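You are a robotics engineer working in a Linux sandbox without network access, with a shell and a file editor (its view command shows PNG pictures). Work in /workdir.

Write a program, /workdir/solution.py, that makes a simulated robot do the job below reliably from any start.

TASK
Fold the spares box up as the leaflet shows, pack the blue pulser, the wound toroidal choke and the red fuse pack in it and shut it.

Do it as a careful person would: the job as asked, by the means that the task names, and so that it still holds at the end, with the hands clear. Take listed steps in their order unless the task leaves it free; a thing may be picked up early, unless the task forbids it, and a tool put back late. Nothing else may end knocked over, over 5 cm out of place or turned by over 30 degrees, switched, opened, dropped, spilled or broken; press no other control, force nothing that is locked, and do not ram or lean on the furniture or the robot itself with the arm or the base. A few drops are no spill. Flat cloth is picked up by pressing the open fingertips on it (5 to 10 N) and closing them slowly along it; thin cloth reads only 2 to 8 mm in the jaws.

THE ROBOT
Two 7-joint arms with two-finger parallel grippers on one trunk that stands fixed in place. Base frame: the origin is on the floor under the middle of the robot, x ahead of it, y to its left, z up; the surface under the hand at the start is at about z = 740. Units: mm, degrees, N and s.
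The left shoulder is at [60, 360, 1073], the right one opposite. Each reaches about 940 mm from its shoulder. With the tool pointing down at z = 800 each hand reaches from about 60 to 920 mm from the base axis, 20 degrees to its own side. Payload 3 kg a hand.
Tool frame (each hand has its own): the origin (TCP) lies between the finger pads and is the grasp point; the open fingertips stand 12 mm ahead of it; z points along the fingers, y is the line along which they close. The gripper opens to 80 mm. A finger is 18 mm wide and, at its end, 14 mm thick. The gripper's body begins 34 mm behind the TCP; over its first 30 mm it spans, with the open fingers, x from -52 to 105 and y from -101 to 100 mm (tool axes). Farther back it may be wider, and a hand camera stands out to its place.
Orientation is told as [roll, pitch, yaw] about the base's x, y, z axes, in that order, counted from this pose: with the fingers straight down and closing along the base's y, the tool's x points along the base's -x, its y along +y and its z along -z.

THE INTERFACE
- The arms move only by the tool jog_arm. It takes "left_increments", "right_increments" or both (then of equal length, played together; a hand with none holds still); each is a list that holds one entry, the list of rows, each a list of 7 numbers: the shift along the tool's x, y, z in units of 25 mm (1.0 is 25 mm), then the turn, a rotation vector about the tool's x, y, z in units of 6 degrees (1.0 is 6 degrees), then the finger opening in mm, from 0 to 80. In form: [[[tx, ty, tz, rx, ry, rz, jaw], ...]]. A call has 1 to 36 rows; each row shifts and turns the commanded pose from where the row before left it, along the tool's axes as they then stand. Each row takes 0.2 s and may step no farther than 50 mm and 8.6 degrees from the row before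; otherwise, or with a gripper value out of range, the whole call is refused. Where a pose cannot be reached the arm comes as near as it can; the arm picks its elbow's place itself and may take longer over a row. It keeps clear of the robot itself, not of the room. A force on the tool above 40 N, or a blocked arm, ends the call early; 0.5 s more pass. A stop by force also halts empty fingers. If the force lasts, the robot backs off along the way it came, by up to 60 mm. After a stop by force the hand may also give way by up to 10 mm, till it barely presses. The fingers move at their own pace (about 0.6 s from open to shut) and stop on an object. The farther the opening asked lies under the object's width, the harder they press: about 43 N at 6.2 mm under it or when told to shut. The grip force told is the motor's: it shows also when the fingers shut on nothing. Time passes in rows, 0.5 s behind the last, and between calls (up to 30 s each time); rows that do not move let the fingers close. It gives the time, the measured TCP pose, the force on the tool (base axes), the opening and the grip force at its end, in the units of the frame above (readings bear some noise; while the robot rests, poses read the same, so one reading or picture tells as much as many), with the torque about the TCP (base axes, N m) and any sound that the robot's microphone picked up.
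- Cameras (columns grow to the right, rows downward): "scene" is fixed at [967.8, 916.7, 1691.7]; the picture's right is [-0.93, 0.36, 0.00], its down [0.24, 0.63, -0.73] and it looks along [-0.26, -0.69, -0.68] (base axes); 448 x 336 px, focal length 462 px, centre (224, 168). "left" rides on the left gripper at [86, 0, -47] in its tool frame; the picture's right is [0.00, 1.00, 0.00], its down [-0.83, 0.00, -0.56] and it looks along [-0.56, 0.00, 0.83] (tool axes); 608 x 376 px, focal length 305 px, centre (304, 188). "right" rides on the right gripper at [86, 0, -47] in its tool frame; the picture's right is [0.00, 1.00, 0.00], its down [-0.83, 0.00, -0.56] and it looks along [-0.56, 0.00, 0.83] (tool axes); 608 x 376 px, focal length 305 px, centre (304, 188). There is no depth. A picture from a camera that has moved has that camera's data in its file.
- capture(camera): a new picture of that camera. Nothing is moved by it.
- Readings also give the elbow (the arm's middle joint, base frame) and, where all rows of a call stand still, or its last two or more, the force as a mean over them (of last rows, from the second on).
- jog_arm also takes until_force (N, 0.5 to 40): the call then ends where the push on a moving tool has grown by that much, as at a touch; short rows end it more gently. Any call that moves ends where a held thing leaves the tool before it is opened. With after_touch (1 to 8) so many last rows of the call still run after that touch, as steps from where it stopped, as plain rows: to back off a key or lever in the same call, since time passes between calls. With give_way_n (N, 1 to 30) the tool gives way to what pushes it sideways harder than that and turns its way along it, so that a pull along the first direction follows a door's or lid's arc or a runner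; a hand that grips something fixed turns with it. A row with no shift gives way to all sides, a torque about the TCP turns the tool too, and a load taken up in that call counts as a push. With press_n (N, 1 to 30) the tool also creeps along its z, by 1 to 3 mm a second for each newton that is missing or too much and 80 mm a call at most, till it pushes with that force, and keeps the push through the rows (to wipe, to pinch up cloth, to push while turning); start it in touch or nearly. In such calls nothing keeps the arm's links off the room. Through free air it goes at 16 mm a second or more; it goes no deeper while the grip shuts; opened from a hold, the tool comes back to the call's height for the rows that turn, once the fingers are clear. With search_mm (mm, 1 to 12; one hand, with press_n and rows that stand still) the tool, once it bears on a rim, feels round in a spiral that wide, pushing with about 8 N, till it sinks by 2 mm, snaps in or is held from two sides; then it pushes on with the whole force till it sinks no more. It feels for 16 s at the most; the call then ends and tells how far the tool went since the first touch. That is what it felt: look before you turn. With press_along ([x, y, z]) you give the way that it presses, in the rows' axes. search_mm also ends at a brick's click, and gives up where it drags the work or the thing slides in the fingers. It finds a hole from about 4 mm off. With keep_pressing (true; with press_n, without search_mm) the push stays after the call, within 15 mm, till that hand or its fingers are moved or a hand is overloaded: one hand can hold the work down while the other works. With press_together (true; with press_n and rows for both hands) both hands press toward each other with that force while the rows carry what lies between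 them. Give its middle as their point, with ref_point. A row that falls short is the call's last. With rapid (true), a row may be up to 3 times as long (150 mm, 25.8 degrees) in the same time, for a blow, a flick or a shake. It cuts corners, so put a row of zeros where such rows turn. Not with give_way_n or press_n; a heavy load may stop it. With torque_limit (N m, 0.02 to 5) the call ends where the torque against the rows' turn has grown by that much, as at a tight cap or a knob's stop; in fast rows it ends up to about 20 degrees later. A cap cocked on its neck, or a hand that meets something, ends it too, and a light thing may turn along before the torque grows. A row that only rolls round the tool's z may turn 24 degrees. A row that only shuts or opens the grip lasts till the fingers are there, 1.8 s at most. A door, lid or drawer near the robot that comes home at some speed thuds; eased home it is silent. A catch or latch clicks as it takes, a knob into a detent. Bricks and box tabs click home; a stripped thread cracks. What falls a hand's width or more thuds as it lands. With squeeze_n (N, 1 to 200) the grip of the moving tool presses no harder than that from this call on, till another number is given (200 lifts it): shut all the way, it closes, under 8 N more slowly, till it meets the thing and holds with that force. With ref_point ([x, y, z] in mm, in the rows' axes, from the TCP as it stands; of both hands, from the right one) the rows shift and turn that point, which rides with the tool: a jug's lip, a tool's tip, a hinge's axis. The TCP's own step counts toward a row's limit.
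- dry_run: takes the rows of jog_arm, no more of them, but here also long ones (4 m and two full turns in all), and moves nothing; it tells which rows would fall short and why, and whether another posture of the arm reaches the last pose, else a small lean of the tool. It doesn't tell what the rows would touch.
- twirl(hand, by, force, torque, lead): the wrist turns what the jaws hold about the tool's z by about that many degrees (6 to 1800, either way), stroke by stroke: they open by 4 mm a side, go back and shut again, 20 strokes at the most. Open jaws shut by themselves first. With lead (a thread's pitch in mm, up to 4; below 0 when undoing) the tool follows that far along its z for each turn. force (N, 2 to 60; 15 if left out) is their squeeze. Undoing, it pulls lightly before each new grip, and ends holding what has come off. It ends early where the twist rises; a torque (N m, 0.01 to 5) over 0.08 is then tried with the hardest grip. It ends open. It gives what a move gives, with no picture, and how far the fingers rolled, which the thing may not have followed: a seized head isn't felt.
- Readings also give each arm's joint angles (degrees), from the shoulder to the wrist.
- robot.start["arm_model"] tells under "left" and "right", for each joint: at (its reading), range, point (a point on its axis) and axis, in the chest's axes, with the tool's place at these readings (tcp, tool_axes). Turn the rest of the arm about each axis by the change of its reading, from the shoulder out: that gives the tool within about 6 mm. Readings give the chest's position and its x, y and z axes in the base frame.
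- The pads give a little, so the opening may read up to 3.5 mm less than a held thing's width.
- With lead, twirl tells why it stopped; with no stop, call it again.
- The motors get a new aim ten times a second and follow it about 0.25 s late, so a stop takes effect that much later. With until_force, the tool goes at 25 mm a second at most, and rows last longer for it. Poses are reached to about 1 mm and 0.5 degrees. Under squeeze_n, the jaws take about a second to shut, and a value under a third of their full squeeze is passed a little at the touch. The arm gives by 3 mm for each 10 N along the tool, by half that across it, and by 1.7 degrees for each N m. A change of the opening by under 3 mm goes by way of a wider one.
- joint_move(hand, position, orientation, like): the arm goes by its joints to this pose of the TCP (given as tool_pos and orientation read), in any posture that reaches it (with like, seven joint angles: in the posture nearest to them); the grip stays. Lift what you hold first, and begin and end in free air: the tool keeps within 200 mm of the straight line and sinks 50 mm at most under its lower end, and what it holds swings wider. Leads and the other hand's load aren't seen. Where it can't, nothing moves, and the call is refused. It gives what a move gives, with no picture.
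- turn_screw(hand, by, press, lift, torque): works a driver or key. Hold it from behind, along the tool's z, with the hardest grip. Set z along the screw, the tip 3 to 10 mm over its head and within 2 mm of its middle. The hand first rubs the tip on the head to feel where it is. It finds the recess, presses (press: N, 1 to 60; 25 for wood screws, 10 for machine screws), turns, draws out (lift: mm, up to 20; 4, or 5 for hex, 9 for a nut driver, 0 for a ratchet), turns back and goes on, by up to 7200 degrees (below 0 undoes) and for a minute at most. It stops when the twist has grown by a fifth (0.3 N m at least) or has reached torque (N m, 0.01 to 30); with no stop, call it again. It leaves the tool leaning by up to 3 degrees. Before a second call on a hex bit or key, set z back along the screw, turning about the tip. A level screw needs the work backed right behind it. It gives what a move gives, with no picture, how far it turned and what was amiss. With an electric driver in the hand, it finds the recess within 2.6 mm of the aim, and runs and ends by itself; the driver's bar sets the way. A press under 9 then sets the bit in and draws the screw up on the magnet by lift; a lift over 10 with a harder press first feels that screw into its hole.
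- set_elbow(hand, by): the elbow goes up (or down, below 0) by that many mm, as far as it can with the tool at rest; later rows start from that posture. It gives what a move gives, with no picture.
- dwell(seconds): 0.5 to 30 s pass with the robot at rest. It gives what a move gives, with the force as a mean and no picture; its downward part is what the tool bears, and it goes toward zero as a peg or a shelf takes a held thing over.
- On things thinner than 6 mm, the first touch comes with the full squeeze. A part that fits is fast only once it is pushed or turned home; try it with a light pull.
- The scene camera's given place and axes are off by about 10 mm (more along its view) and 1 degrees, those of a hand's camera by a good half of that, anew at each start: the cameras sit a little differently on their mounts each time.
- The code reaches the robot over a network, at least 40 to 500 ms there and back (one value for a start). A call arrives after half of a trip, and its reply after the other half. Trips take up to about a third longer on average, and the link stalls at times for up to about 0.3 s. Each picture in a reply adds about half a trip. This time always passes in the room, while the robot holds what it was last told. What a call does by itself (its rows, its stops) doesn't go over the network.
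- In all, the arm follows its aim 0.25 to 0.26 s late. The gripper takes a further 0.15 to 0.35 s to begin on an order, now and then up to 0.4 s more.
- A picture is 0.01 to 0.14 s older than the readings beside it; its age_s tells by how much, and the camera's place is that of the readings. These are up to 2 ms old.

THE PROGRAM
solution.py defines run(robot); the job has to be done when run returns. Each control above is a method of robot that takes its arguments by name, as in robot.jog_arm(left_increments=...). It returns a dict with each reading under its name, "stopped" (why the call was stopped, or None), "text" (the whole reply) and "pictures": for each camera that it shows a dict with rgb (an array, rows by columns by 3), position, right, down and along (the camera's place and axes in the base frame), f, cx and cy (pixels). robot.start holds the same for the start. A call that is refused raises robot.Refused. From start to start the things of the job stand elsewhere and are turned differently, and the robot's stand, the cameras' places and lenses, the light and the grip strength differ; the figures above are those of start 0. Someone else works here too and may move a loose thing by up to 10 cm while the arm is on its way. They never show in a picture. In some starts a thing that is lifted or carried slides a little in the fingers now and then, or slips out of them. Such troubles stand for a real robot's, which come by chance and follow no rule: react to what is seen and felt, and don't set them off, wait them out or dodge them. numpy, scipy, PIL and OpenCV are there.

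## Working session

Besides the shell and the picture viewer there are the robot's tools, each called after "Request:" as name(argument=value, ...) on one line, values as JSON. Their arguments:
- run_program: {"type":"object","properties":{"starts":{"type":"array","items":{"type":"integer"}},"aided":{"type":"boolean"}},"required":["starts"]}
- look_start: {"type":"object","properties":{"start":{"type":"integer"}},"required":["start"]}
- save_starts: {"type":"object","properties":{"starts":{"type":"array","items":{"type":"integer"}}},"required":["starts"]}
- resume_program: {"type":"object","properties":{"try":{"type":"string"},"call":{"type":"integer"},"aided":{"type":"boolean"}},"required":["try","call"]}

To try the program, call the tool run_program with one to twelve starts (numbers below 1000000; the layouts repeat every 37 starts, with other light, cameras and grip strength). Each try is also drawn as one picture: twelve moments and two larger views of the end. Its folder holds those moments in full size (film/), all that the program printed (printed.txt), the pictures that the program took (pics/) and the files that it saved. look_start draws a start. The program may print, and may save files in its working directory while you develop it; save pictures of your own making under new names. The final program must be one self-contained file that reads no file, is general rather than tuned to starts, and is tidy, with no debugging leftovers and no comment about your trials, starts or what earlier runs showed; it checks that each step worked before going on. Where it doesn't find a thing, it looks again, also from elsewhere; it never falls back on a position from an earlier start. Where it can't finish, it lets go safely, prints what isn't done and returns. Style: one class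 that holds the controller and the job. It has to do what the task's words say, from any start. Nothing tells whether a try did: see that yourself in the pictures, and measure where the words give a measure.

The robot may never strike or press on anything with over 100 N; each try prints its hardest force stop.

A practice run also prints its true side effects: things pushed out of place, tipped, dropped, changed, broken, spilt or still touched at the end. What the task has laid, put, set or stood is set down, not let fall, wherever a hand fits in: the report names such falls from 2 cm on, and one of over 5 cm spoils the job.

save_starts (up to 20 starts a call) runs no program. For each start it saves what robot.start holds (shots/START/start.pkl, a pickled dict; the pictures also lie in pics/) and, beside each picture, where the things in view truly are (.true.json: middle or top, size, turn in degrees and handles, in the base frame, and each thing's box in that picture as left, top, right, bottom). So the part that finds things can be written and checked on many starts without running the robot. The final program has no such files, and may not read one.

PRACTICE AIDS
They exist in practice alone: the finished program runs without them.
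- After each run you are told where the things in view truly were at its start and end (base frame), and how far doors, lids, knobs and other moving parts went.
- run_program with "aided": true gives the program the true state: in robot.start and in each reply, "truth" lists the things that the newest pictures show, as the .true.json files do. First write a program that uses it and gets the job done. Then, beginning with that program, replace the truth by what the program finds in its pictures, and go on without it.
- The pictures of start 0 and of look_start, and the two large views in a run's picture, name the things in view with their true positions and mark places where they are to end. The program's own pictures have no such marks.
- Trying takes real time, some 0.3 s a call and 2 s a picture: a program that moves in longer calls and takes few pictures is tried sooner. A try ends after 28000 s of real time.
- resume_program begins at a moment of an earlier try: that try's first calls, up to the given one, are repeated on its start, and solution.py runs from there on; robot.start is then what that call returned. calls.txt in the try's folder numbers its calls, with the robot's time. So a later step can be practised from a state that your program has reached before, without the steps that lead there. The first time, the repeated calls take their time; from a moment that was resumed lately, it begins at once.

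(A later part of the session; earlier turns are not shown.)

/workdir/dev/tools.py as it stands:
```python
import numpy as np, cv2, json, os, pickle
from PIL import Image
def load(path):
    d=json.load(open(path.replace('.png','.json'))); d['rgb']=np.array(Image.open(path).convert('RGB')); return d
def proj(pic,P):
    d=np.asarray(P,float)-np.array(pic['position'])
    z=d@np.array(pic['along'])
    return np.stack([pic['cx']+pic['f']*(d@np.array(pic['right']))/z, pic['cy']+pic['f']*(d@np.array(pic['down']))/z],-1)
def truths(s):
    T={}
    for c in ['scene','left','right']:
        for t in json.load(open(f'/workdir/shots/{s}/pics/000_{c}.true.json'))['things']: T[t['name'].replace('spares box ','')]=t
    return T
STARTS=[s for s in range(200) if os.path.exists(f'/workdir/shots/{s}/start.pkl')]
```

```bash
cd /workdir && cat src/c_vision.py; cat dev/mk dev/S dev/G
```

```text
    # ------------------------------------------------------------------ seeing the box

    def panel_frames(self, angles):
        """For each panel, the axes and shift that take it from the flat blank to its place in the base frame."""
        frames = {}
        for name, (parent, point, axis, _) in PANELS.items():
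            turn, (axes, shift) = rotation(axis * angles[name]), frames[parent] if parent else (self.box_axes, self.origin)
            frames[name] = axes @ turn, axes @ (point - turn @ point) + shift
        return frames

    def outlines(self, angles):
        return {name: PANELS[name][3] @ axes.T + shift for name, (axes, shift) in self.panel_frames(angles).items()}

    def look(self, camera):
        return prepared(camera, self.robot.capture(camera=camera)['pictures'][camera])

    def camera(self, view):
        """A view's eye, axes and focal length, with the corrections found for its camera."""
        fix = self.camera_fix[view['camera']]
        return view['position'] + view['axes'] @ fix[:3], view['axes'] @ rotation(fix[3:6]), view['f'] * (1 + fix[6] / 100)

    def project(self, view, points):
        eye, axes, focal = self.camera(view)
        seen = (points - eye) @ axes
        return focal * seen[..., :2] / np.maximum(seen[..., 2:], 1) + (view['cx'], view['cy'])

    def rays(self, view, pixels):
        eye, axes, focal = self.camera(view)
        return eye, (pixels - (view['cx'], view['cy'])) / focal @ axes[:, :2].T + axes[:, 2]

    def cast(self, frames, eye, rays):
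        """How far each ray goes till it meets the box, and what it meets: BACKDROP, INNER_FACE or OUTER_FACE."""
        depth, face = np.full(len(rays), np.inf), np.full(len(rays), BACKDROP)
        for name, (axes, shift) in frames.items():
            corners = PANELS[name][3] @ axes.T + shift - eye
            walls = np.cross(corners, np.roll(corners, 1, 0))
            inside = np.flatnonzero((walls * np.sign(walls[0] @ corners[1]) @ rays.T > 0).all(0))
            height = corners[0] @ axes[:, 2]
            distance = height / (rays[inside] @ axes[:, 2])
            nearer = distance < depth[inside]
            depth[inside[nearer]], face[inside[nearer]] = distance[nearer], INNER_FACE if height < 0 else OUTER_FACE
        return depth, face

    def estimate(self):
        return np.concatenate([self.origin[:2], [self.yaw, *self.angle.values()], *self.camera_fix.values()])

    def assume(self, estimate):
        self.origin, self.yaw = vec(*estimate[:2], TABLE), estimate[2]
        self.angle = dict(zip(PANELS, estimate[3:]))
        self.camera_fix = dict(zip(CAMERAS, estimate[3 + len(PANELS):].reshape(len(CAMERAS), -1)))

    def mismatch(self, views):
        """In how many grid points the pictures and the estimate differ about where the card's brown side shows."""
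        frames = self.panel_frames(self.angle)
        return sum(abs((self.cast(frames, *self.rays(view, view['grid']))[1] == INNER_FACE) - view['brown']).sum()
                   for view in views)

    def search(self, views, shift, turn, panels, effort):
        """Seeks the box within this shift and turn of its last place, with these panels anywhere in their ranges."""
        start = self.estimate()
        free = [0, 1, 2] + [3 + list(PANELS).index(panel) for panel in panels]
        bounds = np.r_[start[:3, None] + np.outer((shift, shift, turn), (-1, 1)), ANGLE_LIMITS][free]

        def cost(values):
            estimate = start.copy()
            estimate[free] = values
            self.assume(estimate)
            return self.mismatch(views) + 8 * np.sum(abs(values - start[free]) / np.ptp(bounds, axis=1))

        return cost(lowest(cost, bounds, start[free], effort))

    def edge_points(self):
        return np.concatenate([EDGE_SAMPLES[name] @ axes.T + shift for name, (axes, shift) in self.panel_frames(self.angle).items()])

    def edge_offsets(self, view, points, blur):
        """For pairs of points along edges: the normal in the picture, the way to the edge seen there, and its weight."""
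        pixels = self.project(view, points)
        normals = (pixels[:, 1] - pixels[:, 0])[:, ::-1] * (1, -1)
        normals /= np.linalg.norm(normals, axis=1, keepdims=True) + 1e-9
        steps = np.arange(-2.5 * blur - 1, 2.5 * blur + 1.1, .5)
        lines = pixels[:, :1] + steps[:, None] * normals[:, None]
        light, warmth = (np.gradient(sample(view[key], lines), .5, axis=1) for key in ('light', 'warmth'))
        contrast = np.hypot(light, 1.5 * warmth)
        peaks = (contrast[:, 1:-1] > contrast[:, :-2]) & (contrast[:, 1:-1] >= contrast[:, 2:])
        weights = peaks * ramp(contrast[:, 1:-1], .012, .1) * np.exp(-.5 * (steps[1:-1] / blur) ** 2)
        total = weights.sum(1)
        return normals, weights @ steps[1:-1] / (total + 1e-9), total / (total + .15)

    def in_sight(self, view, points, margin=3):
        pixels, eye = self.project(view, points), self.camera(view)[0]
        framed = ((pixels > margin) & (pixels < vec(*view['light'].shape[::-1]) - margin)).all(1)
        return framed & (self.cast(self.panel_frames(self.angle), eye, points - eye)[0] > .999)

    def refine(self, views, spread, blurs):
        """Draws the box's edges onto those in the pictures. Returns how well these bear out each point in sight."""
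        start, free = self.estimate(), np.flatnonzero(spread)
        for blur in blurs:
            estimate, points = self.estimate(), self.edge_points()
            shown = [self.in_sight(view, points[:, 0]) for view in views]
            found = [self.edge_offsets(view, points, blur) for view in views]

            def across(trial):
                self.assume(trial)
                moved = self.edge_points()[:, 0]
                return np.concatenate([(self.project(view, moved) * edges[0]).sum(1) for view, edges in zip(views, found)])

            slopes = (np.array([across(estimate + .1 * nudge) for nudge in np.eye(len(start))[free]]) - across(estimate)) / .1
            offsets, weights = (np.concatenate([edges[i] for edges in found]) for i in (1, 2))
            weighted = slopes * weights * np.concatenate(shown) / (2 * blur) ** 2
            stiffness = spread[free] ** -2.
            estimate[free] += np.linalg.solve(weighted @ slopes.T + np.diag(stiffness),
                                              weighted @ offsets + stiffness * (start - estimate)[free])
            estimate[3:3 + len(PANELS)] = np.clip(estimate[3:3 + len(PANELS)], *ANGLE_LIMITS.T)
            self.assume(estimate)
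        return weights[np.concatenate(shown)]

    def find_blank(self, views):
        """Seeks the flat blank all over the table."""
        found = []
        for self.yaw in (0, 90, 180, 270):
            self.origin = vec(580, 0, TABLE)
            found.append((self.search(views, 280, 55, (), 12), self.yaw, self.origin))
        _, self.yaw, self.origin = min(found, key=lambda option: option[0])

    def calibrate(self, views):
        spread = np.r_[30, 30, 5, np.zeros(len(PANELS)), np.outer((1, 1, 2), CAMERA_SPREAD).ravel()]
        return self.refine(views, spread, (14, 12, 10, 8, 8, 6, 6, 4, 4, 3, 3, 2, 2, 1.5, 1.5))

    def fit_box(self, views, expected, shift=10, turn=4):
        """Fits the box from how it was and from how it should be now. Returns the share of edges that the best fit finds."""
        before, fits = self.estimate(), []
        for angles, free in (({}, ()), (expected, ()), (expected, expected))[:3 if expected else 1]:
            self.assume(before)
            self.angle.update(angles)
            self.search(views, shift, turn, free, 20 if free or shift > 10 else 6)
            loose = [12 if name in expected else 5 if abs(angle) > 8 else .5 for name, angle in self.angle.items()]
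            support = self.refine(views, np.r_[5, 5, 2, 0, loose[1:], np.zeros(7 * len(CAMERAS))], (9, 7, 5, 5, 4, 3, 3, 2, 2, 1.5))
            fits.append((self.mismatch(views) + np.sum(.8 - support), support.mean(), self.estimate()))
        _, share, estimate = min(fits, key=lambda fit: fit[0])
        self.assume(estimate)
        return share

    def look_over(self):
        """Pictures along and across the flat blank; the hands get there by a high way."""
        views, x = [], self.stagger()
        for self.free_z, lid, tray in ((HIGH_Z, to(-x - 20, 125, az=90), to(x + 20, -115, az=-90)),
                                       (150.0, to(-130, 35, az=180), to(90, -35, az=0))):
            self.station({hand: self.within_reach(hand, dict(place, z=self.free_z, lx=0, ly=0, jaw=80))
                          for hand, place in ((self.lid_hand, lid), (self.tray_hand, tray))})
            views += [self.look(hand) for hand in HANDS]
        self.free_z = 130.0
        return views


    # ------------------------------------------------------------------ seeing the other things

    def find_leaflet(self, views):
        """Seeks the rim of the leaflet's light face all around the box, first coarsely and then finely."""
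        rim, directions = along_outline(LEAFLET, 40)
        inward = np.cross(unit(np.cross(directions[0], -directions[-1])), directions)
        blank_faces = [cv2.morphologyEx(view['light'], cv2.MORPH_CLOSE, np.ones((5, 5))) for view in views]

        def best_place(yaw, places, gap):
            axes, score = rotation((0, 0, yaw)), np.zeros(len(places))
            for view, light in zip(views, blank_faces):
                inner, outer = (self.project(view, (places[:, None] + rim + inward * step) @ axes.T + self.origin) for step in (gap, -gap))
                framed = ((outer > 0) & (outer < light.shape[::-1])).all(2)
                rise = sample(light, inner) - sample(light, outer)
                score += (framed * np.clip(np.where(rim[:, 2] > 60, abs(rise) / 2, rise) - .04, -.1, .15)).sum(1)
            return score.max(), yaw, places[score.argmax()]

        yaw, place = 0, vec(0, 290, 0)
        for turns, (width, depth), gap in ((range(0, 360, 4), (300, 130), 14), (range(-5, 6), (27, 27), 5)):
            places = place + np.mgrid[-width:width:gap, -depth:depth:gap, :1].reshape(3, -1).T
            _, yaw, place = max((best_place(yaw + turn, places, gap) for turn in turns), key=lambda found: found[0])
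        self.leaflet = (1.02 * LEAFLET + place - (0, 6, 0)) @ rotation((0, 0, yaw)).T + self.origin

    def blobs(self, view, part):
        """For each patch of the part's colour and about its size: where it would lie, and its hull with the black next to it."""
        colour = view['colours'][part].astype(np.uint8)
        reach = 3 if view['camera'] == 'scene' else 9
        count, labels = cv2.connectedComponents(cv2.dilate(colour, np.ones((reach, reach))))
        for label in range(1, count):
            hull = cv2.convexHull(cv2.findNonZero(colour * (labels == label)))
            eye, ray = self.rays(view, (hull.min(0) + hull.max(0))[0] / 2)
            depth = (TABLE + 12 - eye[2]) / min(ray[2], -1e-3)
            spot, scale = eye + depth * ray, view['f'] / depth
            if np.linalg.norm(spot - self.origin) < 600 and 80 < cv2.contourArea(hull) / scale ** 2 < 7000:
                patch = cv2.fillConvexPoly(np.zeros_like(colour), hull, 1)
                distance = cv2.distanceTransform(1 - patch, cv2.DIST_L2, 3) / scale
                around = np.percentile(view['light'][(distance > 8) & (distance < 30)], 70)
                black = (view['light'] < around - .7) & (view['warmth'] < .25) & (distance < BLACK_RIM[part])
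                joined = cv2.connectedComponents((black | (distance < max(2, 1.5 / scale))).astype(np.uint8))[1]
                whole = patch | (black & (joined == joined[patch > 0][0]))
                yield spot, cv2.convexHull(cv2.findNonZero(whole)).astype(np.float32)

    def fit_part(self, view, part, spot, hull, size):
        """The place and turn at which the part's shape covers the hull best, as (share in common, centre, yaw, size)."""
        shape, (height, width) = silhouette(part, size), view['light'].shape
        floor = TABLE + CARD * (abs(self.box_axes.T @ (spot - self.origin)) < WALL_Y).all()

        def cost(values):
            points = shape @ rotation((0, 0, values[2])).T + (*values[:2], floor)
            model = cv2.convexHull(np.clip(self.project(view, points), 0, (width, height)).astype(np.float32))
            common = cv2.intersectConvexConvex(model, hull)[0]
            return -common / max(cv2.contourArea(model) + cv2.contourArea(hull) - common, common, 1)

        guess = vec(*spot[:2], 0)
        best = lowest(cost, guess[:, None] + np.outer((20, 20, 110), (-1, 1)), guess, 30)
        cut_off = hull.min() < 1 or (hull >= (width - 1, height - 1)).any()
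        return -cost(best) - .25 * cut_off, vec(*best[:2], floor), best[2], size

    def find_part(self, part, views, least):
        """Takes the part's place from the best picture of it, if its shape fits that well. It is likeliest to lie flat."""
        x, y, z = PARTS[part]
        found = False
        for view in views:
            for blob in self.blobs(view, part):
                fits = [self.fit_part(view, part, *blob, (x, y, z))]
                if view['camera'] in HANDS and fits[0][0] < .88:
                    tipped = (self.fit_part(view, part, *blob, size) for size in ((x, z, y), (y, z, x)))
                    fits += [fit for fit in tipped if fit[0] > .92]
                share, *place = max(fits, key=lambda fit: fit[0])
                share -= .1 * (view['camera'] == 'scene')
                if share > least:
                    least, self.parts[part], found = share, place, True
        return found

    def seek(self, part):
        """Looks for a part with all cameras: at once, with the arms drawn back, and from over the box."""
        def draw_back():
            for hand in HANDS:
                self.park(hand)
                self.travel(hand, to(az=self.in_box(vec(0, 0, 0, 180, 0, 0, 0))[3]))

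        def over_box():
            self.hover('left', vec(*self.origin[:2], TABLE + self.free_z, 180, 0, 0, 80))

        for move in (self.rise, draw_back, over_box):
            move()
            if self.find_part(part, [self.look(camera) for camera in CAMERAS], .45):
                return
        raise RuntimeError(f'finding the {part}')

    def locate(self, part, hand):
        if not self.find_part(part, [self.look(hand)], .6):
            self.seek(part)

    def find_all(self):
        """Finds the blank, sets the cameras right by it, and then finds the leaflet and the parts."""
        views = [prepared(camera, picture) for camera, picture in self.reading['pictures'].items()]
        for _ in range(3):
            self.find_blank(views)
            self.calibrate(views)
            self.share_work()
            views += self.look_over()
            if self.calibrate(views).mean() > GOOD_FIT:
                break
        else:
            raise RuntimeError('finding the blank')
        self.first_origin = self.origin
        self.find_leaflet(views)
        for part in PARTS:
            self.find_part(part, views, .45)

    def survey(self, expected):
        """Finds the box again, farther off too if it has moved, and any part that is plainly in sight."""
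        views = [self.look(camera) for camera in (CAMERAS if self.free_z > 150 else HANDS)]
        before = self.estimate()
        if self.fit_box(views, expected) < GOOD_FIT:
            self.assume(before)
            views = views[:2] + [self.look('scene')]
            self.fit_box(views, expected, 130, 35)
        for part in PARTS:
            self.find_part(part, views, .86)
#!/bin/bash
# mk 'python statements' [class] [run call]
cd /workdir; cat src/[a-d]_*.py dev/aid.py > solution.py
python3 - "$@" >> solution.py <<'P'
import sys,glob,pickle
a=sys.argv[1:]; cls=a[1] if len(a)>1 else 'Aided'
print(f"def run(robot):\n    s = {cls}(robot)")
if len(a)>2:
    f=glob.glob(f'/workdir/runs/{a[2]}*/**/records.pkl',recursive=True)[0]
    R=[pickle.loads(r) for r in pickle.load(open(f,'rb'))]; r=[r for r in R if r['n']<=int(a[3])][-1]
    print(f"    r = pickle.loads({pickle.dumps(r)!r}); s.__dict__.update(r['state']); s.robot.T = {{**r['T'], **s.robot.T}}; s.robot.n = {a[3]}; s.angle.setdefault('floor', 0.)")
print("    try:\n        "+a[0]+"\n    except Exception: print(traceback.format_exc()[-600:])")
P
#!/bin/bash
# short log: only troubles and the last state
for d in /workdir/runs/$1*; do echo "== $(basename $d)"; python3 - $d/log.txt <<'P'
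import sys,re
st={};n=0
for l in open(sys.argv[1]):
    l=re.sub(' +',' ',l.strip()).replace('[ ','[')
    if l.startswith('yaw') or not l: continue
    if not l.startswith('#'): print('  '+l[:160]); continue
    f=l.split()[1]; st.update({k:v for k,v in re.findall(r' ([A-Z]+)=(-?\d+)',l)})
    if f=='bear_on' and l.endswith((': th',': t')): continue
    if '//' in l and 'click' not in l:
        n+=1
        if n<14: print('  '+re.sub(r' (e[lr]|flip.)=-?\d+|approached as far as the arm can|; the commanded.*','',l)[:210])
print('  end',' '.join(k+v for k,v in st.items()))
P
done
#!/bin/bash
# G run from to
awk -v a=$2 -v b=$3 '/^#/{n=substr($1,2)+0} n>=a && n<=b' /workdir/runs/$1*/log.txt | sed 's/  */ /g; s/\[ /[/g; s/ \]/]/g; s/ e[lr]=-*[0-9]*//g; s/ flip.=.//g' | cut -c1-${4:-170}
```

```bash
cd /workdir && cat dev/aid.py; ls dev runs | head -150; dev/S 081
```

```text
LOG = []
def print(*a):
    LOG.append(' '.join(map(str, a))); open('log.txt', 'w').write('\n'.join(LOG) + '\n')
import pickle, sys, traceback
np.set_printoptions(precision=1, suppress=True, linewidth=200)
SHORT = {'left side': 'LS', 'right side': 'RS', 'left front ear': 'LF', 'right front ear': 'RF', 'left back ear': 'LB', 'right back ear': 'RB', 'front wall': 'FW', 'wall top': 'WT', 'inner wall': 'IW', 'back wall': 'BW', 'lid': 'LID', 'left wing': 'LW', 'right wing': 'RW', 'flap': 'FL'}
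class Spy:
    def __init__(s, robot): s.r = robot; s.start = robot.start; s.Refused = robot.Refused; s.n = 0; s.T = {}; s.note(robot.start); s.pics = []
    def note(s, res):
        s.T.update({t['name'].replace('spares box ', '').replace('lid ', ''): t for t in res.get('truth', [])})
    def __getattr__(s, k):
        def f(**kw):
            res = getattr(s.r, k)(**kw); s.n += 1; s.note(res)
            if k == 'capture': s.pics.append((s.n, kw['camera']))
            return res
        return f
class Logged(BoxPacker):
    def __init__(s, robot):
        super().__init__(Spy(robot)); s.seen = {}; s.tipped = False; s.records = []
    def true_angles(s):
        sw = lambda k: k if s.mirror > 0 else k.replace('left', '#').replace('right', 'left').replace('#', 'right')
        return {k: s.robot.T[sw(k)]['now'] for k in SHORT if sw(k) in s.robot.T}
    def true_pose(s):
        T = s.robot.T; b = T.get('spares box')
        if not b: return None
        C = vec(*b['centre'][:2], TABLE); y = rotation((0, 0, b['yaw']))[:, 1]
        return C - y * WALL_Y * (1 - cos(b['tilt'])), b['yaw'], b['tilt']
    def state(s):
        now = {}; p = s.true_pose()
        if p: now['box'] = f"{(s.box_axes.T @ (p[0] - s.origin))[:2].round().astype(int)}{wrap(p[1] - s.yaw):.0f}t{p[2]:.0f}"
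        now.update({SHORT[k]: f"{v:.0f}".replace('-0', '0') for k, v in s.true_angles().items()})
        for h, sg in zip(HANDS, (1, -1)):
            u = s.reading[h + '_tool_pos'] - SHOULDER[h]; n = unit(np.cross((0, 0, sg), u)); now['e' + h[0]] = str(round((s.reading[h + '_elbow'] - SHOULDER[h]) @ n / 20))
            now['flip' + h[0]] = str(9 * int(s.reading[h + '_joint angles'][1] < 0))
        ch = {k: v for k, v in now.items() if (v != s.seen.get(k) if k == 'box' else abs(float(v) - float(s.seen.get(k, 0))) > 1)}
        s.seen.update(ch); return ' '.join(f'{k}={v}' for k, v in ch.items())
    def jog(s, tracks, **o):
        moved = [h for h in tracks if abs(np.array(tracks[h]) - s.aim[h]).max() > 1e-6] or list(tracks)
        text = super().jog(tracks, **o); L = s.reading; tracks = moved
        st = [f.name for f in traceback.extract_stack() if f.name not in ('jog', 'move', 'go', '<lambda>', '<genexpr>')]
        extra = [l[:32] if 'passed its limit' in l else l[:200] for l in text.split('\n') if not l.startswith(('time_s', 'left_', 'right_', 'chest', 'left joints', 'right joints', 'stops so', 'hardest press'))]
        t = f"#{s.robot.n} {st[-1]} t{L['time_s']:.0f}"
        for h in tracks: t += f" {'A' if h == s.lid_hand else 'B'}{s.place(h)[:3]} F{s.force(h).round().astype(int)} w{L[h + '_width']:.0f}"
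        print(t, '|', s.state(), *('// ' + e for e in extra)); s.dump()
        if 'blocked' in text or 'out of reach' in text: print(*(f"{h} q{np.round(L[h + '_joint angles'])} e{np.round(L[h + '_elbow'])}" for h in HANDS))
        return text
    def dump(s):
        keep = {k: v for k, v in s.__dict__.items() if k not in ('robot', 'reading', 'records', 'seen', 'views', 'jog', 'go')}
        s.records.append(pickle.dumps(dict(n=s.robot.n, state=keep, T=s.robot.T, pics=list(s.robot.pics), true=s.true_angles(), meas={h: s.measured(h) for h in HANDS})))
        pickle.dump(s.records, open('records.pkl', 'wb'))
    def errs(s):
        p = s.true_pose(); tr = s.true_angles()
        return f"err{vec(*(s.origin - p[0])[:2], wrap(s.yaw - p[1]))} " + ' '.join(f'{SHORT[k]}{s.angle[k]:.0f}/{v:.0f}' for k, v in tr.items() if abs(s.angle[k] - v) > (16 if 'front ear' in k and v > 88 else 8) and k not in FRONT[1:]) + (f" slope{s.front_slope():.0f}/{sum(tr.get(k, 0) for k in FRONT):.0f}" if abs(s.front_slope() - sum(tr.get(k, 0) for k in FRONT) - 4) > 13 else '')
    def fit_box(s, views, expected, *a):
        q = super().fit_box(views, expected, *a); e = s.errs(); bad = q < .7 or '/' in e or np.linalg.norm(s.origin - s.true_pose()[0]) > 3
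        print(f"#{s.robot.n} fit {'// ' * bool(bad)}q{q:.2f} {e}"); s.dump(); return q
    def find_part(s, part, views, least):
        f = super().find_part(part, views, least)
        if f or least < .8:
            t = s.robot.T[part]; c, y, z = s.parts.get(part, (vec(0, 0, 0), 0, 0)); e = vec(*(c - t['centre'])[:2], wrap(4 * (y - t['yaw'])) / 4)
            print(f"#{s.robot.n} part {'// ' * bool(not f or abs(e[:2]).max() > 6 or abs(e[2]) > 12 or z != PARTS[part])}{part.split()[-1]} {f} {e} {z if z != PARTS[part] else ''} least{least}")
        return f
    def find_all(s):
        super().find_all(); print('yaw', round(s.yaw), s.origin, s.lid_hand, s.mirror, s.errs()); s.dump()
    def survey(s, e): super().survey(e); s.dump()
    def locate(s, *a): super().locate(*a); s.dump()
class Aided(Logged):
    def survey(s, panels=()):
        for h in HANDS + ('scene',) * (s.free_z > 150): s.robot.capture(camera=h)
        s.origin, s.yaw, _ = s.true_pose(); s.angle.update(s.true_angles()); s.true_parts(); s.dump()
    def true_parts(s):
        T = s.robot.T; s.parts = {k: (vec(*T[k]['centre'][:2], TABLE), T[k]['yaw'], PARTS[k]) for k in PARTS if k in T}; s.leaflet = None
        if 'leaflet' in T: s.leaflet = (LEAFLET - (0, 96.5, 0)) @ rotation((0, 0, T['leaflet']['yaw'])).T + (*T['leaflet']['centre'][:2], TABLE)
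    def locate(s, part, hand):
        s.robot.capture(camera=hand); s.true_parts(); s.dump()
    def find_all(s):
        s.origin, s.yaw, _ = s.true_pose(); s.first_origin = s.origin
        s.share_work()
        print('yaw', s.yaw, s.origin, s.lid_hand, s.mirror); s.dump()
        s.look_over(); s.true_parts(); s.dump()
    def look(s, h): s.robot.capture(camera=h)
dev:
ALL
G
L
P
S
aid.py
clr.py
e1.py
e10.py
e11.py
e12.py
e13.py
e14.py
e15.py
e2.py
e3.py
e4.py
e5.py
e6.py
e7.py
e8.py
e9.py
ed.py
gap.py
gap2.py
kin.py
lay.py
lay2.py
lib.py
lib2.py
mk
need.py
paper.py
sheet.py
st.py
tk.py
tools.py
top.py
v1.py
v2.py
v3.py
vis.py

runs:
003_start4
004_start4
005_start4
006_start4
007_start4
008_start4
009_start4
010_start4
011_start4
012_start4
013_start4
014_start4
015_start4
016_start4
017_start4
018_start4
019_start4
020_start4
021_start4
022_start4
023_start4
024_start4
025_start4
026_start4
027_start4
028_start4
029_start4
030_start4
031_start4
032_start4
033_start4
034_start4
035_start4
036_start4
037_start4
038_start4
039_start4
040_start4
041_start4
042_start4
043_start4
044_start4
045_start4
046_start6
047_start6
048_start6
049_start6
050_start6
051_start6
052_start6
053_start6
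054_start6
055_start6
056_start6
057_start6
058_start6
059_start6
060_start6
061_start6
062_start6
063_start6
064_start6
065_start6
066_start6
067_start6
068_start1
068_start27
068_start29
069_start1
069_start29
069_start4
070_start29
071_start29
072_start15
072_start19
072_start27
072_start32
073_start19
074_start0
074_start13
074_start18
074_start32
075_start18
076_start18
077_start18
078_start13
078_start18
078_start25
078_start32
079_start32
080_start13
081_start11
081_start13
081_start17
081_start20
081_start22
081_start25
081_start32
081_start35
== 081_start11
  #192 part // pulser True [-1.2 -2.2 -22.2] least0.86
  end LS88 RS89 RF90 RB85 LF90 LB90 WT79 IW100 FW91 FL89 LW99 RW98 LID91 BW90
== 081_start13
  #120 fold_panel t322 A[-132.1 199.9 -0.7] F[-1 0 -1] w30 | // stopped in row 8 (left hand): th
  #228 part // pack True [0.9 -6. -0.5] least0.6
  #241 shut_lid t558 A[-19.7 -11.5 92.7] F[0 2 2] w39 | box=[2 -1]1t0 LID=68 FL=99 // stopped in row 4 (left hand): th
  #250 fit // q0.80 err[-3.4 0.1 -0.6]
  end LS90 RS90 RF90 RB87 LF90 LB90 WT82 IW97 FW89 FL89 LW98 RW99 LID91 BW90
== 081_start17
  #6 part // pulser True [6.1 8. -6.2] least0.45
  #158 part // pulser True [7.9 9.2 -2.7] least0.86
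  #185 part // pulser True [3.1 6.1 -0.8] least0.6
  #245 shut_lid t540 B[9. -93.5 66.4] F[0 0 -1] w30 | // stopped in row 8 (left hand): the arm was blocked (hand on something outside)
  left q[44. 23. -4. 126. 44. 34. -115.] e[209. 229. 1333.] right q[161. -29. -125. 151. 44. -13. -80.] e[264. -359. 1330.]
  #246 shut_lid t542 B[8.1 -90.1 65.1] F[2 -6 -3] w30 A[-7.2 -12.8 91.4] F[-3 6 7] w40 | FL=63 // right hand out of reach, : row 6 (row 6: the arm would meet the other arm; short by 4.0 mm and 0.0 degrees)
  left q[32. 23. 8. 127. 38. 32. -111.] e[221. 248. 1331.] right q[163. -29. -126. 150. 44. -14. -80.] e[264. -353. 1329.]
  shutting the lid: a hand could not reach its place
  #250 fit // q0.79 err[0.5 1. 0.2] BW46/90 FL75/58
  #257 shut_lid t568 B[6.6 -83.2 66.2] F[1 0 0] w30 | // right hand out of reach, : row 9 (row 9: the arm would meet the other arm; short by 3.0 mm and 0.0 degrees)
  left q[25. 24. 16. 128. 33. 29. -107.] e[232. 253. 1332.] right q[163. -28. -127. 151. 40. -13. -75.] e[262. -353. 1331.]
  #258 shut_lid t568 B[6.5 -83.2 66.3] F[0 0 -1] w30 | // right hand out of reach, : row 1 (row 1: the arm would meet the other arm; short by 6.0 mm and 0.0 degrees)
  left q[25. 24. 16. 128. 33. 29. -107.] e[232. 253. 1332.] right q[163. -28. -127. 151. 40. -13. -75.] e[262. -353. 1331.]
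  shutting the lid: a hand could not reach its place
  #262 fit // q0.83 err[1. -0. 0.5] LID39/84
  #270 shut_lid t592 B[6.9 -79.8 64.5] F[0 -1 1] w30 | // right hand out of reach, : row 1 (row 1: the arm would meet the other arm; short by 4.0 mm and 0.0 degrees)
  left q[7. 26. 32. 128. 17. 26. -96.] e[257. 291. 1326.] right q[164. -28. -128. 150. 38. -13. -74.] e[264. -348. 1326.]
  shutting the lid: a hand could not reach its place
  #274 fit // q0.82 err[0.9 0.1 0.5] BW22/8
  Not done: shutting the lid, and all that follows it.
  end LS92 RS92 RF90 RB98 LF90 LB99 WT84 IW95 FW90 FL60 LW99 RW98 LID63 BW8
== 081_start20
  #116 hold_and_reach t301 A[-131.3 199.2 20.3] F[0 -1 5] w30 B[49.3 191.9 24.8] F[-1 0 -1] w60 | // stopped in row 5 (right hand): t
  #117 hold_and_reach t303 A[-133.3 199.1 20. ] F[1 0 2] w33 B[48.3 191.4 19.9] F[1 0 -1] w60 | // stopped in row 7 (right hand): t
  #119 skim_table t307 A[-127.5 206.6 19.5] F[1 -1 4] w30 | box=[1 1]0t0 // stopped in row 4 (right hand): t
  #120 skim_table t314 A[-130.7 203. 19.7] F[-1 -2 6] w32 B[47.1 194.4 4.9] F[1 -2 5] w60 | // stopped in row 29 (right hand):
  #121 skim_table t316 A[-129.1 205.6 19.6] F[0 -1 5] w29 B[47.4 195.3 4.8] F[0 1 4] w60 | box=[2 2]0t0 // stopped in row 8 (right hand): t
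  folding a wing: a hand was stopped
  #126 hold_and_reach t324 A[-130.7 200.3 20.4] F[0 1 2] w32 B[48.8 191.2 22.1] F[0 0 -1] w60 | // stopped in row 5 (right hand): t
  #127 hold_and_reach t326 A[-131.6 199.1 20.4] F[0 0 2] w35 B[47.7 191.4 22.6] F[1 0 0] w60 | // stopped in row 7 (right hand): t
  #128 hold_and_reach t329 A[-130.6 201.8 19.7] F[0 -1 4] w32 B[47. 193.3 4.9] F[0 1 3] w60 | // stopped in row 11 (right hand):
  folding a wing: a hand was stopped
  #133 hold_and_reach t336 A[-131.4 200.8 20.3] F[0 1 3] w30 B[49. 190.5 21.8] F[1 0 -2] w60 | // stopped in row 5 (right hand): t
  #134 hold_and_reach t338 A[-131.2 201. 20.4] F[-1 0 2] w33 B[45.4 191.6 21.6] F[0 0 0] w60 | // stopped in row 7 (right hand): t
  #135 hold_and_reach t341 A[-130.1 203.6 19.4] F[-2 0 4] w33 B[47.8 193. 4.8] F[2 0 2] w60 | box=[0 2]1t0 // stopped in row 11 (right hand):
  folding a wing: a hand was stopped
  Not done: folding a wing, and all that follows it.
  end LS89 RS90 RF90 RB83 LF90 LB85 WT82 IW97 FW90 FL67
== 081_start22
  #117 fold_panel t322 A[-79.5 200.9 26.2] F[-4 1 0] w30 | box=[0 2]-1t0 LW=106 // left hand out of reach, : row 15 (row 15: the arm would meet the other arm; short by 4.0 mm and 0.0 degrees)
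  left q[-9. 31. 28. 138. -39. 9. -11.] e[286. 359. 1305.] right q[-109. -50. 142. 106. 61. 45. -121.] e[202. -107. 1223.]
  folding a wing: a hand could not reach its place
  #123 fold_panel t336 A[-77.8 199.6 29.3] F[-5 1 0] w30 | box=[-1 1]-0t0 IW=94 LW=108 // left hand out of reach, : row 15 (row 15: the arm would meet the other arm; short by 5.0 mm and 0.0 degrees)
  left q[-14. 35. 34. 133. -45. 14. -10.] e[303. 371. 1291.] right q[-110. -49. 142. 109. 63. 44. -122.] e[204. -113. 1228.]
  folding a wing: a hand could not reach its place
  #128 hold_and_reach t345 A[-130.3 199.6 18. ] F[-1 0 0] w30 B[47. 192.8 4.9] F[0 3 4] w60 | box=[-1 1]0t0 // stopped in row 11 (right hand):
  #130 fold_panel t351 A[-76.1 200. 28.9] F[-4 0 0] w30 | LW=110 // left hand out of reach, : row 16 (row 16: the arm would meet the other arm; short by 4.0 mm and 0.0 degrees)
  left q[-16. 38. 38. 130. -49. 18. -10.] e[314. 378. 1282.] right q[-110. -49. 141. 110. 64. 44. -121.] e[208. -112. 1232.]
  folding a wing: a hand could not reach its place
  Not done: folding a wing, and all that follows it.
  end LS89 RS90 RF90 RB85 LF90 LB86 WT86 IW94 FW89 FL64 LW59
== 081_start25
  #6 part // pack True [-1.8 1.7 34.2] least0.45
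  #141 raise_lid t424 A[-45.6 121. 204.2] F[0 0 1] w3 | RB=88 LID=11 FL=34 // left hand out of reach, : row 16 (row 16: the arm would meet the other arm; short by 16.0 mm and 2.0 degrees)
  left q[22. 13. 17. 125. -40. 34. -9.] e[185. 282. 1360.] right q[-99. -25. 150. 147. 116. 2. -72.] e[133. -170. 1329.]
  packing the wound toroidal choke: the grasp missed
  #228 travel t576 B[92.9 -40.9 268.5] F[0 0 1] w72 | // the right forearm leant on something, up to 23 N
  #256 part // pack True [1.1 -7.6 -0.9] least0.6
  end LS90 RS90 RF90 RB90 LF90 LB89 WT80 IW99 FW89 FL85 LW99 RW99 LID95 BW88
== 081_start32
  #168 fit // q0.74 err[2.1 0.5 -0.1] FW79/90 LW113/99 slope259/268
  #177 fit // q0.77 err[-0.2 0.4 -0.4] FW80/90 slope259/268
  #197 part // pulser True [3.8 12.5 -0.5] least0.6
  #201 fit // q0.83 err[0.3 -1.5 -0.4] FW81/90
  #207 part // choke False [-3.3 -2.3 6.2] least0.6
  #255 shut_lid t564 B[8. -94.3 65.8] F[-1 -3 -1] w30 | box=[1 -6]1t0 FL=64 // right hand out of reach, : row 7 (row 7: the arm would meet the other arm; short by 4.0 mm and 0.0 degrees)
  left q[23. 34. 19. 111. 20. 31. -90.] e[273. 243. 1293.] right q[-26. 26. 49. 146. 40. -0. -92.] e[257. -387. 1329.]
  shutting the lid: a hand could not reach its place
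  #259 fit // q0.78 err[-0.3 -1.2 -0.2] BW36/90 LID47/35 FL85/59
  #259 part // pulser True [9.2 21.8 -1.3] least0.86
  #267 shut_lid t589 B[7.1 -72.9 64.6] F[0 -1 0] w30 | // stopped in row 3 (left hand): the arm was blocked (arm near the other arm)
  left q[24. 35. 19. 110. 20. 31. -90.] e[271. 235. 1286.] right q[-27. 28. 48. 146. 26. -1. -80.] e[268. -394. 1325.]
  shutting the lid: a hand was stopped
  #271 fit // q0.83 err[-0.2 0.7 0.1] LID37/80 FL61/92
  #295 fit // q0.76 err[0.5 -2.4 -0.2] LB86/172 BW87/49 LID91/117 FL98/46
  end LS89 RS88 RF90 RB85 LF90 LB172 WT76 IW103 FW91 FL46 LW104 RW104 LID117 BW8
== 081_start35
  #110 roll_front t289 B[24.9 -80.9 41.5] F[4 0 4] w51 | box=[2 -2]-0t0 FW=64 WT=53 IW=68 // stopped in row 16 (right hand):
  #111 roll_front t291 B[22.5 -82.7 40.6] F[1 -1 5] w40 A[-1.4 72.5 47.1] F[-1 0 3] w61 | box=[1 -8]-0t0 RF=91 LB=80 RB=84 FW=69 WT=23 IW=99 // stopped in row 6 (right hand): t
  #112 roll_front t293 B[22.1 -78.5 36.3] F[2 0 5] w45 A[-1.1 73.3 46.2] F[0 0 3] w61 | box=[1 -10]1t0 RF=97 LB=77 FW=74 WT=47 IW=76 // stopped in row 6 (right hand): t
  locking the inner wall: a hand was stopped
  #115 fit // q0.32 err[-27.2 17.1 -1.8] LF72/88 RF77/88 FW84/68 slope142/186
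  #116 fit // q0.40 err[-66.4 12.7 -15.4] LS80/89 FW80/67 slope113/184
  #126 roll_front t329 B[14.9 -71.6 23.5] F[-1 1 1] w35 | box=[-30 -8]2t0 LS=88 LF=92 RF=92 LB=69 RB=101 WT=80 IW=85 // stopped in row 4 (right hand): t
  #141 fit // q0.48 err[-20. 12.7 -0.4] LB82/69 RB70/85 FW79/12 slope118/190
  Not done: locking the inner wall, and all that follows it.
  end LS80 RS86 RF94 RB86 LF90 LB69 WT96 IW83 FW12 BW0 LID0
```

```bash
cd /workdir && cat dev/kin.py dev/P; cat dev/paper.py 2>/dev/null | head -150
```

```text
import numpy as np, pickle
from scipy.spatial.transform import Rotation as Rot
np.set_printoptions(precision=0,suppress=True,linewidth=200)
def fk(m,q):
    R=np.eye(3); t=np.array([0,0,1073.]); pts=[]; ax=[]
    for i in range(7):
        p=np.array(m['point'][i]); a=np.array(m['axis'][i])
        pts.append(R@p+t); ax.append(R@a)
        r=Rot.from_rotvec(a*(q[i]-m['at'][i]),degrees=True).as_matrix()
        t=t+R@(p-r@p); R=R@r
    return np.array(pts),np.array(ax),R@m['tcp']+t,R@np.array(m['tool_axes']).T
def line(m,q,n=20):
    p,a,t,R=fk(m,q)
    k=[p[3],p[4],p[6]-107*R[:,2],p[6]+40*R[:,2]]
    return np.concatenate([np.linspace(u,v,n) for u,v in zip(k,k[1:])]),p
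if __name__=='__main__':
    M,D=pickle.load(open('/workdir/runs/020_start4/d.pkl','rb'))
    for d in D:
        if 'reach' not in d['text']: continue
        a,pa=line(M['left'],d['left_joint angles']); b,pb=line(M['right'],d['right_joint angles'])
        dd=np.linalg.norm(a[:,None]-b,axis=2); i,j=np.unravel_index(dd.argmin(),dd.shape)
        def sw(p):
            u=p[4]-p[0]; n=np.cross([0,0,1],u); return (p[3]-p[0])@n/np.linalg.norm(n)
        print('meet' in d['text'],round(dd.min()),i,j,b[j]-a[i],'elbow off plane',round(sw(pa)),round(sw(pb)),'wr',round(np.linalg.norm(pa[4]-pa[0])),np.array(d['left_joint angles']),np.array(d['right_joint angles']))
#!/bin/bash
cd /workdir; export OMP_NUM_THREADS=1 OPENBLAS_NUM_THREADS=1
python3 dev/paper.py "$1" 0,1,2,3,4,5,6,8,9,10,11,12,13,14,15,16,17,18 > /tmp/p1 2>&1 &
python3 dev/paper.py "$1" 19,20,21,22,23,24,25,26,27,28,29,30,31,32,33,34,35,36,44 > /tmp/p2 2>&1; wait; cat /tmp/p1 /tmp/p2
"""Paper run: follows the job on every layout without the simulator; reports arm gaps and stretch per stage."""
import sys,glob; sys.path.insert(0,'/workdir/dev')
from tools import *
exec(''.join(open(f).read() for f in sorted(glob.glob('/workdir/src/[a-d]_*.py'))))
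U=lambda v:v/np.linalg.norm(v)
def armpts(s,h,pose):
    up=-s.tool_axes(pose)[:,2]; tip=pose[:3]; S=SHOULDER[h]
    T=tip+222*up; d=S-T; W=T+88*U(d-up*(d@up)); v=W-S; L=np.linalg.norm(v); v=v/L
    a=(L*L+327**2-393**2)/(2*L); E=S+a*v+np.sqrt(max(0,327**2-a*a))*U(np.array([0,0,1])-v*v[2])
    k=[E,W,T+30*up,tip+170*up]
    n=43*U(np.cross(T-W,-up)); assert n@np.cross([0,0,1],v)>0
    return np.concatenate([np.linspace(u,w,12) for u,w in zip(k,k[1:])]+[np.linspace(W+.2*(T-W),W+.4*(E-W),12)+n])
NOM={'raising the first side':{'left side':40},'folding the second side':{'right side':82},'folding the first side':{'left side':82},
 'lifting the inner wall':{'inner wall':67},'raising the front wall':{'front wall':41},'locking the inner wall':{'front wall':90,'wall top':80,'inner wall':100,'left side':90,'right side':90},'folding the back wall':{'back wall':39}}
NAMES=['left side','right side','left front ear','right front ear','left back ear','right back ear','front wall','wall top','inner wall','back wall','lid','left wing','right wing','flap']
class Paper(BoxPacker):
    def __init__(s,n):
        class Rb: start=pickle.load(open(f'/workdir/shots/{n}/start.pkl','rb'))
        super().__init__(Rb); s.T=truths(n); b=s.T['spares box']; s.origin=vec(*b['centre'][:2],740); s.yaw=b['yaw']; s.first_origin=s.origin
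        s.share_work() if hasattr(s,'share_work') else s.share(); s.track=[]; s.stage='start'; s.k=0
        T=s.T; s.parts = {k: (vec(*T[k]['centre'][:2], TABLE), T[k]['yaw'], PARTS[k]) for k in PARTS}; s.reading=dict(s.reading,left_width=45,right_width=45); s.notes=[]
        s.leaflet=pickle.load(open(f'/tmp/leaf_{n}.pkl','rb'))
        if 'leaflet' in T: s.leaflet = (LEAFLET - (0, 96.5, 0)) @ rotation((0, 0, T['leaflet']['yaw'])).T + (*T['leaflet']['centre'][:2], TABLE)
        s.true_leaflet=L=s.leaflet; f=L[:2].mean(0); s.leaflet=f+1.02*(L-f)-6*U(np.cross([0,0,1],L[1]-L[0]))
    def locate(s,*a): pass
    def look(s,*a): pass
    def travel(s,h,*w): s.go(h,*w)
    def transfer(s,part,x,y,az,f):
        c,h,p=s.plan_grasp(part,s.angle['back wall']); s.reading[h+'_width']=p[6]-22; c2,w=s.plan_carry(part,s.angle['back wall'],h,p,x,y,az)
        s.notes.append(f"{part[0]}{h[0].upper()}{np.hypot(*p[4:6]):.0f}/{c:.0f}+{c2:.0f}"+(f"z{w[0][2]-740:.0f}" if w[0][2]>840 else '')+'*'*(f==0))
        super().transfer(part,x,y,az,f); c,_,z=s.parts[part]; s.parts[part]=c,s.aim[h][3],z
    def share(s):
        n = vec(-s.origin[1], s.origin[0], 0); ax = s.box_axes
        if ax[:, 1] @ n < 0: s.lid_hand, s.tray_hand = 'right', 'left'
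        s.mirror = -1 if (ax[:, 0] @ n > 0) == (s.lid_hand == 'left') else 1
    def jog(s,tracks,**o):
        for i in range(max(map(len,tracks.values()))):
            for h,p in tracks.items(): s.aim[h]=p[i].copy()
            s.track.append((s.stage,{h:s.aim[h].copy() for h in HANDS},s.origin.copy(),dict(s.angle)))
        return 'click'
    def measured(s,h): return s.aim[h].copy() if hasattr(s,'track') else super().measured(h)
    def force(s,h): return vec(0,0,25)
    def skim_table(s,*a): pass
    def bear_on(s,hand,w,away,depth,push): s.go(hand,w(depth)); return depth
    def survey(s,*a,**k): pass
    def step(s,what,done,action,panels=(),tries=1):
        if done(): return
        panels=list(panels or ())
        s.stage=(''.join(w[0] for w in panels[0].split()).upper()+(what[:2] if 'wall' in what or 'side' in what else '') if panels else what[:4]+what.split()[2][0]); action(); s.rise()
        s.angle.update(NOM.get(what,{p:{'ear':85,'wing':96,'flap':58}.get(p.split()[-1],0) for p in panels}))

# hand boxes in (tool x, tool y, height above tip)
BOX={'body':((-27,27),(-100,100),(46,115)),'block':((-52,-27),(-25,25),(62,99)),'cam':((27,105),(-23,23),(52,100)),'neck':((-45,45),(-45,45),(115,200))}
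def surf(b):
    g=np.stack(np.meshgrid(*[np.linspace(lo,hi,int((hi-lo)/12)+2) for lo,hi in b]),-1).reshape(-1,3); B=np.array(b)
    return g[((g==B[:,0])|(g==B[:,1])).any(1)]
PTS=np.concatenate([surf(b) for b in BOX.values()])
def handpts(s,p): return (PTS*[1,1,-1])@s.tool_axes(p).T+p[:3]
def boxd(q,b):
    B=np.array(b,float); d=np.abs(q-B.mean(1))-(B[:,1]-B[:,0])/2
    return (np.linalg.norm(np.maximum(d,0),axis=1)+np.minimum(d.max(1),0)).min()
def handd(s,p,pts):
    q=((pts-p[:3])@s.tool_axes(p))*[1,1,-1]; return min(boxd(q,b) for b in BOX.values())
def cardpts(s,o,ang):
    F=s.panel_frames(ang); out=[]
    for k,(_,_,_,ol) in PANELS.items():
        e=np.concatenate([np.linspace(a,b,int(np.linalg.norm(a-b)/10)+2) for a,b in zip(ol,np.roll(ol,1,0))]); out.append(e@F[k][0].T+F[k][1])
    return np.concatenate(out)-s.origin+o
def leafpts(s):
    if s.leaflet is None: return None
    return np.concatenate([np.linspace(a,b,30) for a,b in np.linspace(s.true_leaflet[:2],s.true_leaflet[:1:-1],24)])
    u,v=np.meshgrid(np.linspace(-1,1,30),np.linspace(-1,1,41)); L=np.stack([u*t['size'][0]/2,v*t['size'][1]/2,(1-abs(v))*t['size'][2]],-1).reshape(-1,3)
    return L@rotation((0,0,t['yaw'])).T+[*t['centre'][:2],740]
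if __name__=='__main__':
  np.set_printoptions(precision=0,suppress=True,linewidth=200)
  for n in ([int(a) for a in sys.argv[2].split(',')] if len(sys.argv)>2 else [n for n in STARTS if n<37 or n==44]):
    s=Paper(n); eval(sys.argv[1]); res={}; LF=leafpts(s); last=None
    for st,P,o,ang in s.track:
        for h in HANDS: P[h][2]=max(P[h][2],743.2+9*sin(np.hypot(*P[h][4:6]))) if P[h][2]<740.5 else P[h][2]
        a,b=(armpts(s,h,P[h]) for h in HANDS); key=(tuple(o),tuple(ang.values()))
        if key!=last: CP=cardpts(s,o,ang); last=key
        m={'a':np.linalg.norm(a[:,None]-b,axis=2).min()-130,'R':714-max(s.stretch(h,P[h]) for h in HANDS),
           'h':min(handd(s,P[h],handpts(s,P[s.other(h)])) for h in HANDS)-10,'c':min(handd(s,P[h],CP) for h in HANDS)-3 if st not in('FWlo','shut') else 9,
           'f':min(np.linalg.norm(q[:24,None]-(CP if LF is None else np.r_[CP,LF]),axis=2).min() for q in (a,b))-70 if st!='shut' else 9,
           'L':min(handd(s,P[h],LF) for h in HANDS)-25 if LF is not None else 9}
        for k,v in m.items():
            if v<res.get((st,k),(0,))[0]: res[st,k]=(v,P,o)
    print(n,int(s.yaw),' '.join(f"{st}:{k}{v[0]:.0f}" for (st,k),v in res.items() if v[0]<-1),'|',*s.notes)
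    if len(sys.argv)>3:
        for k,v in res.items(): s.origin=v[2]; k[1] in sys.argv[3] and v[0]<-4 and print('  ',k,round(v[0]),s.in_box(v[1][s.lid_hand]),s.in_box(v[1][s.tray_hand]))
```

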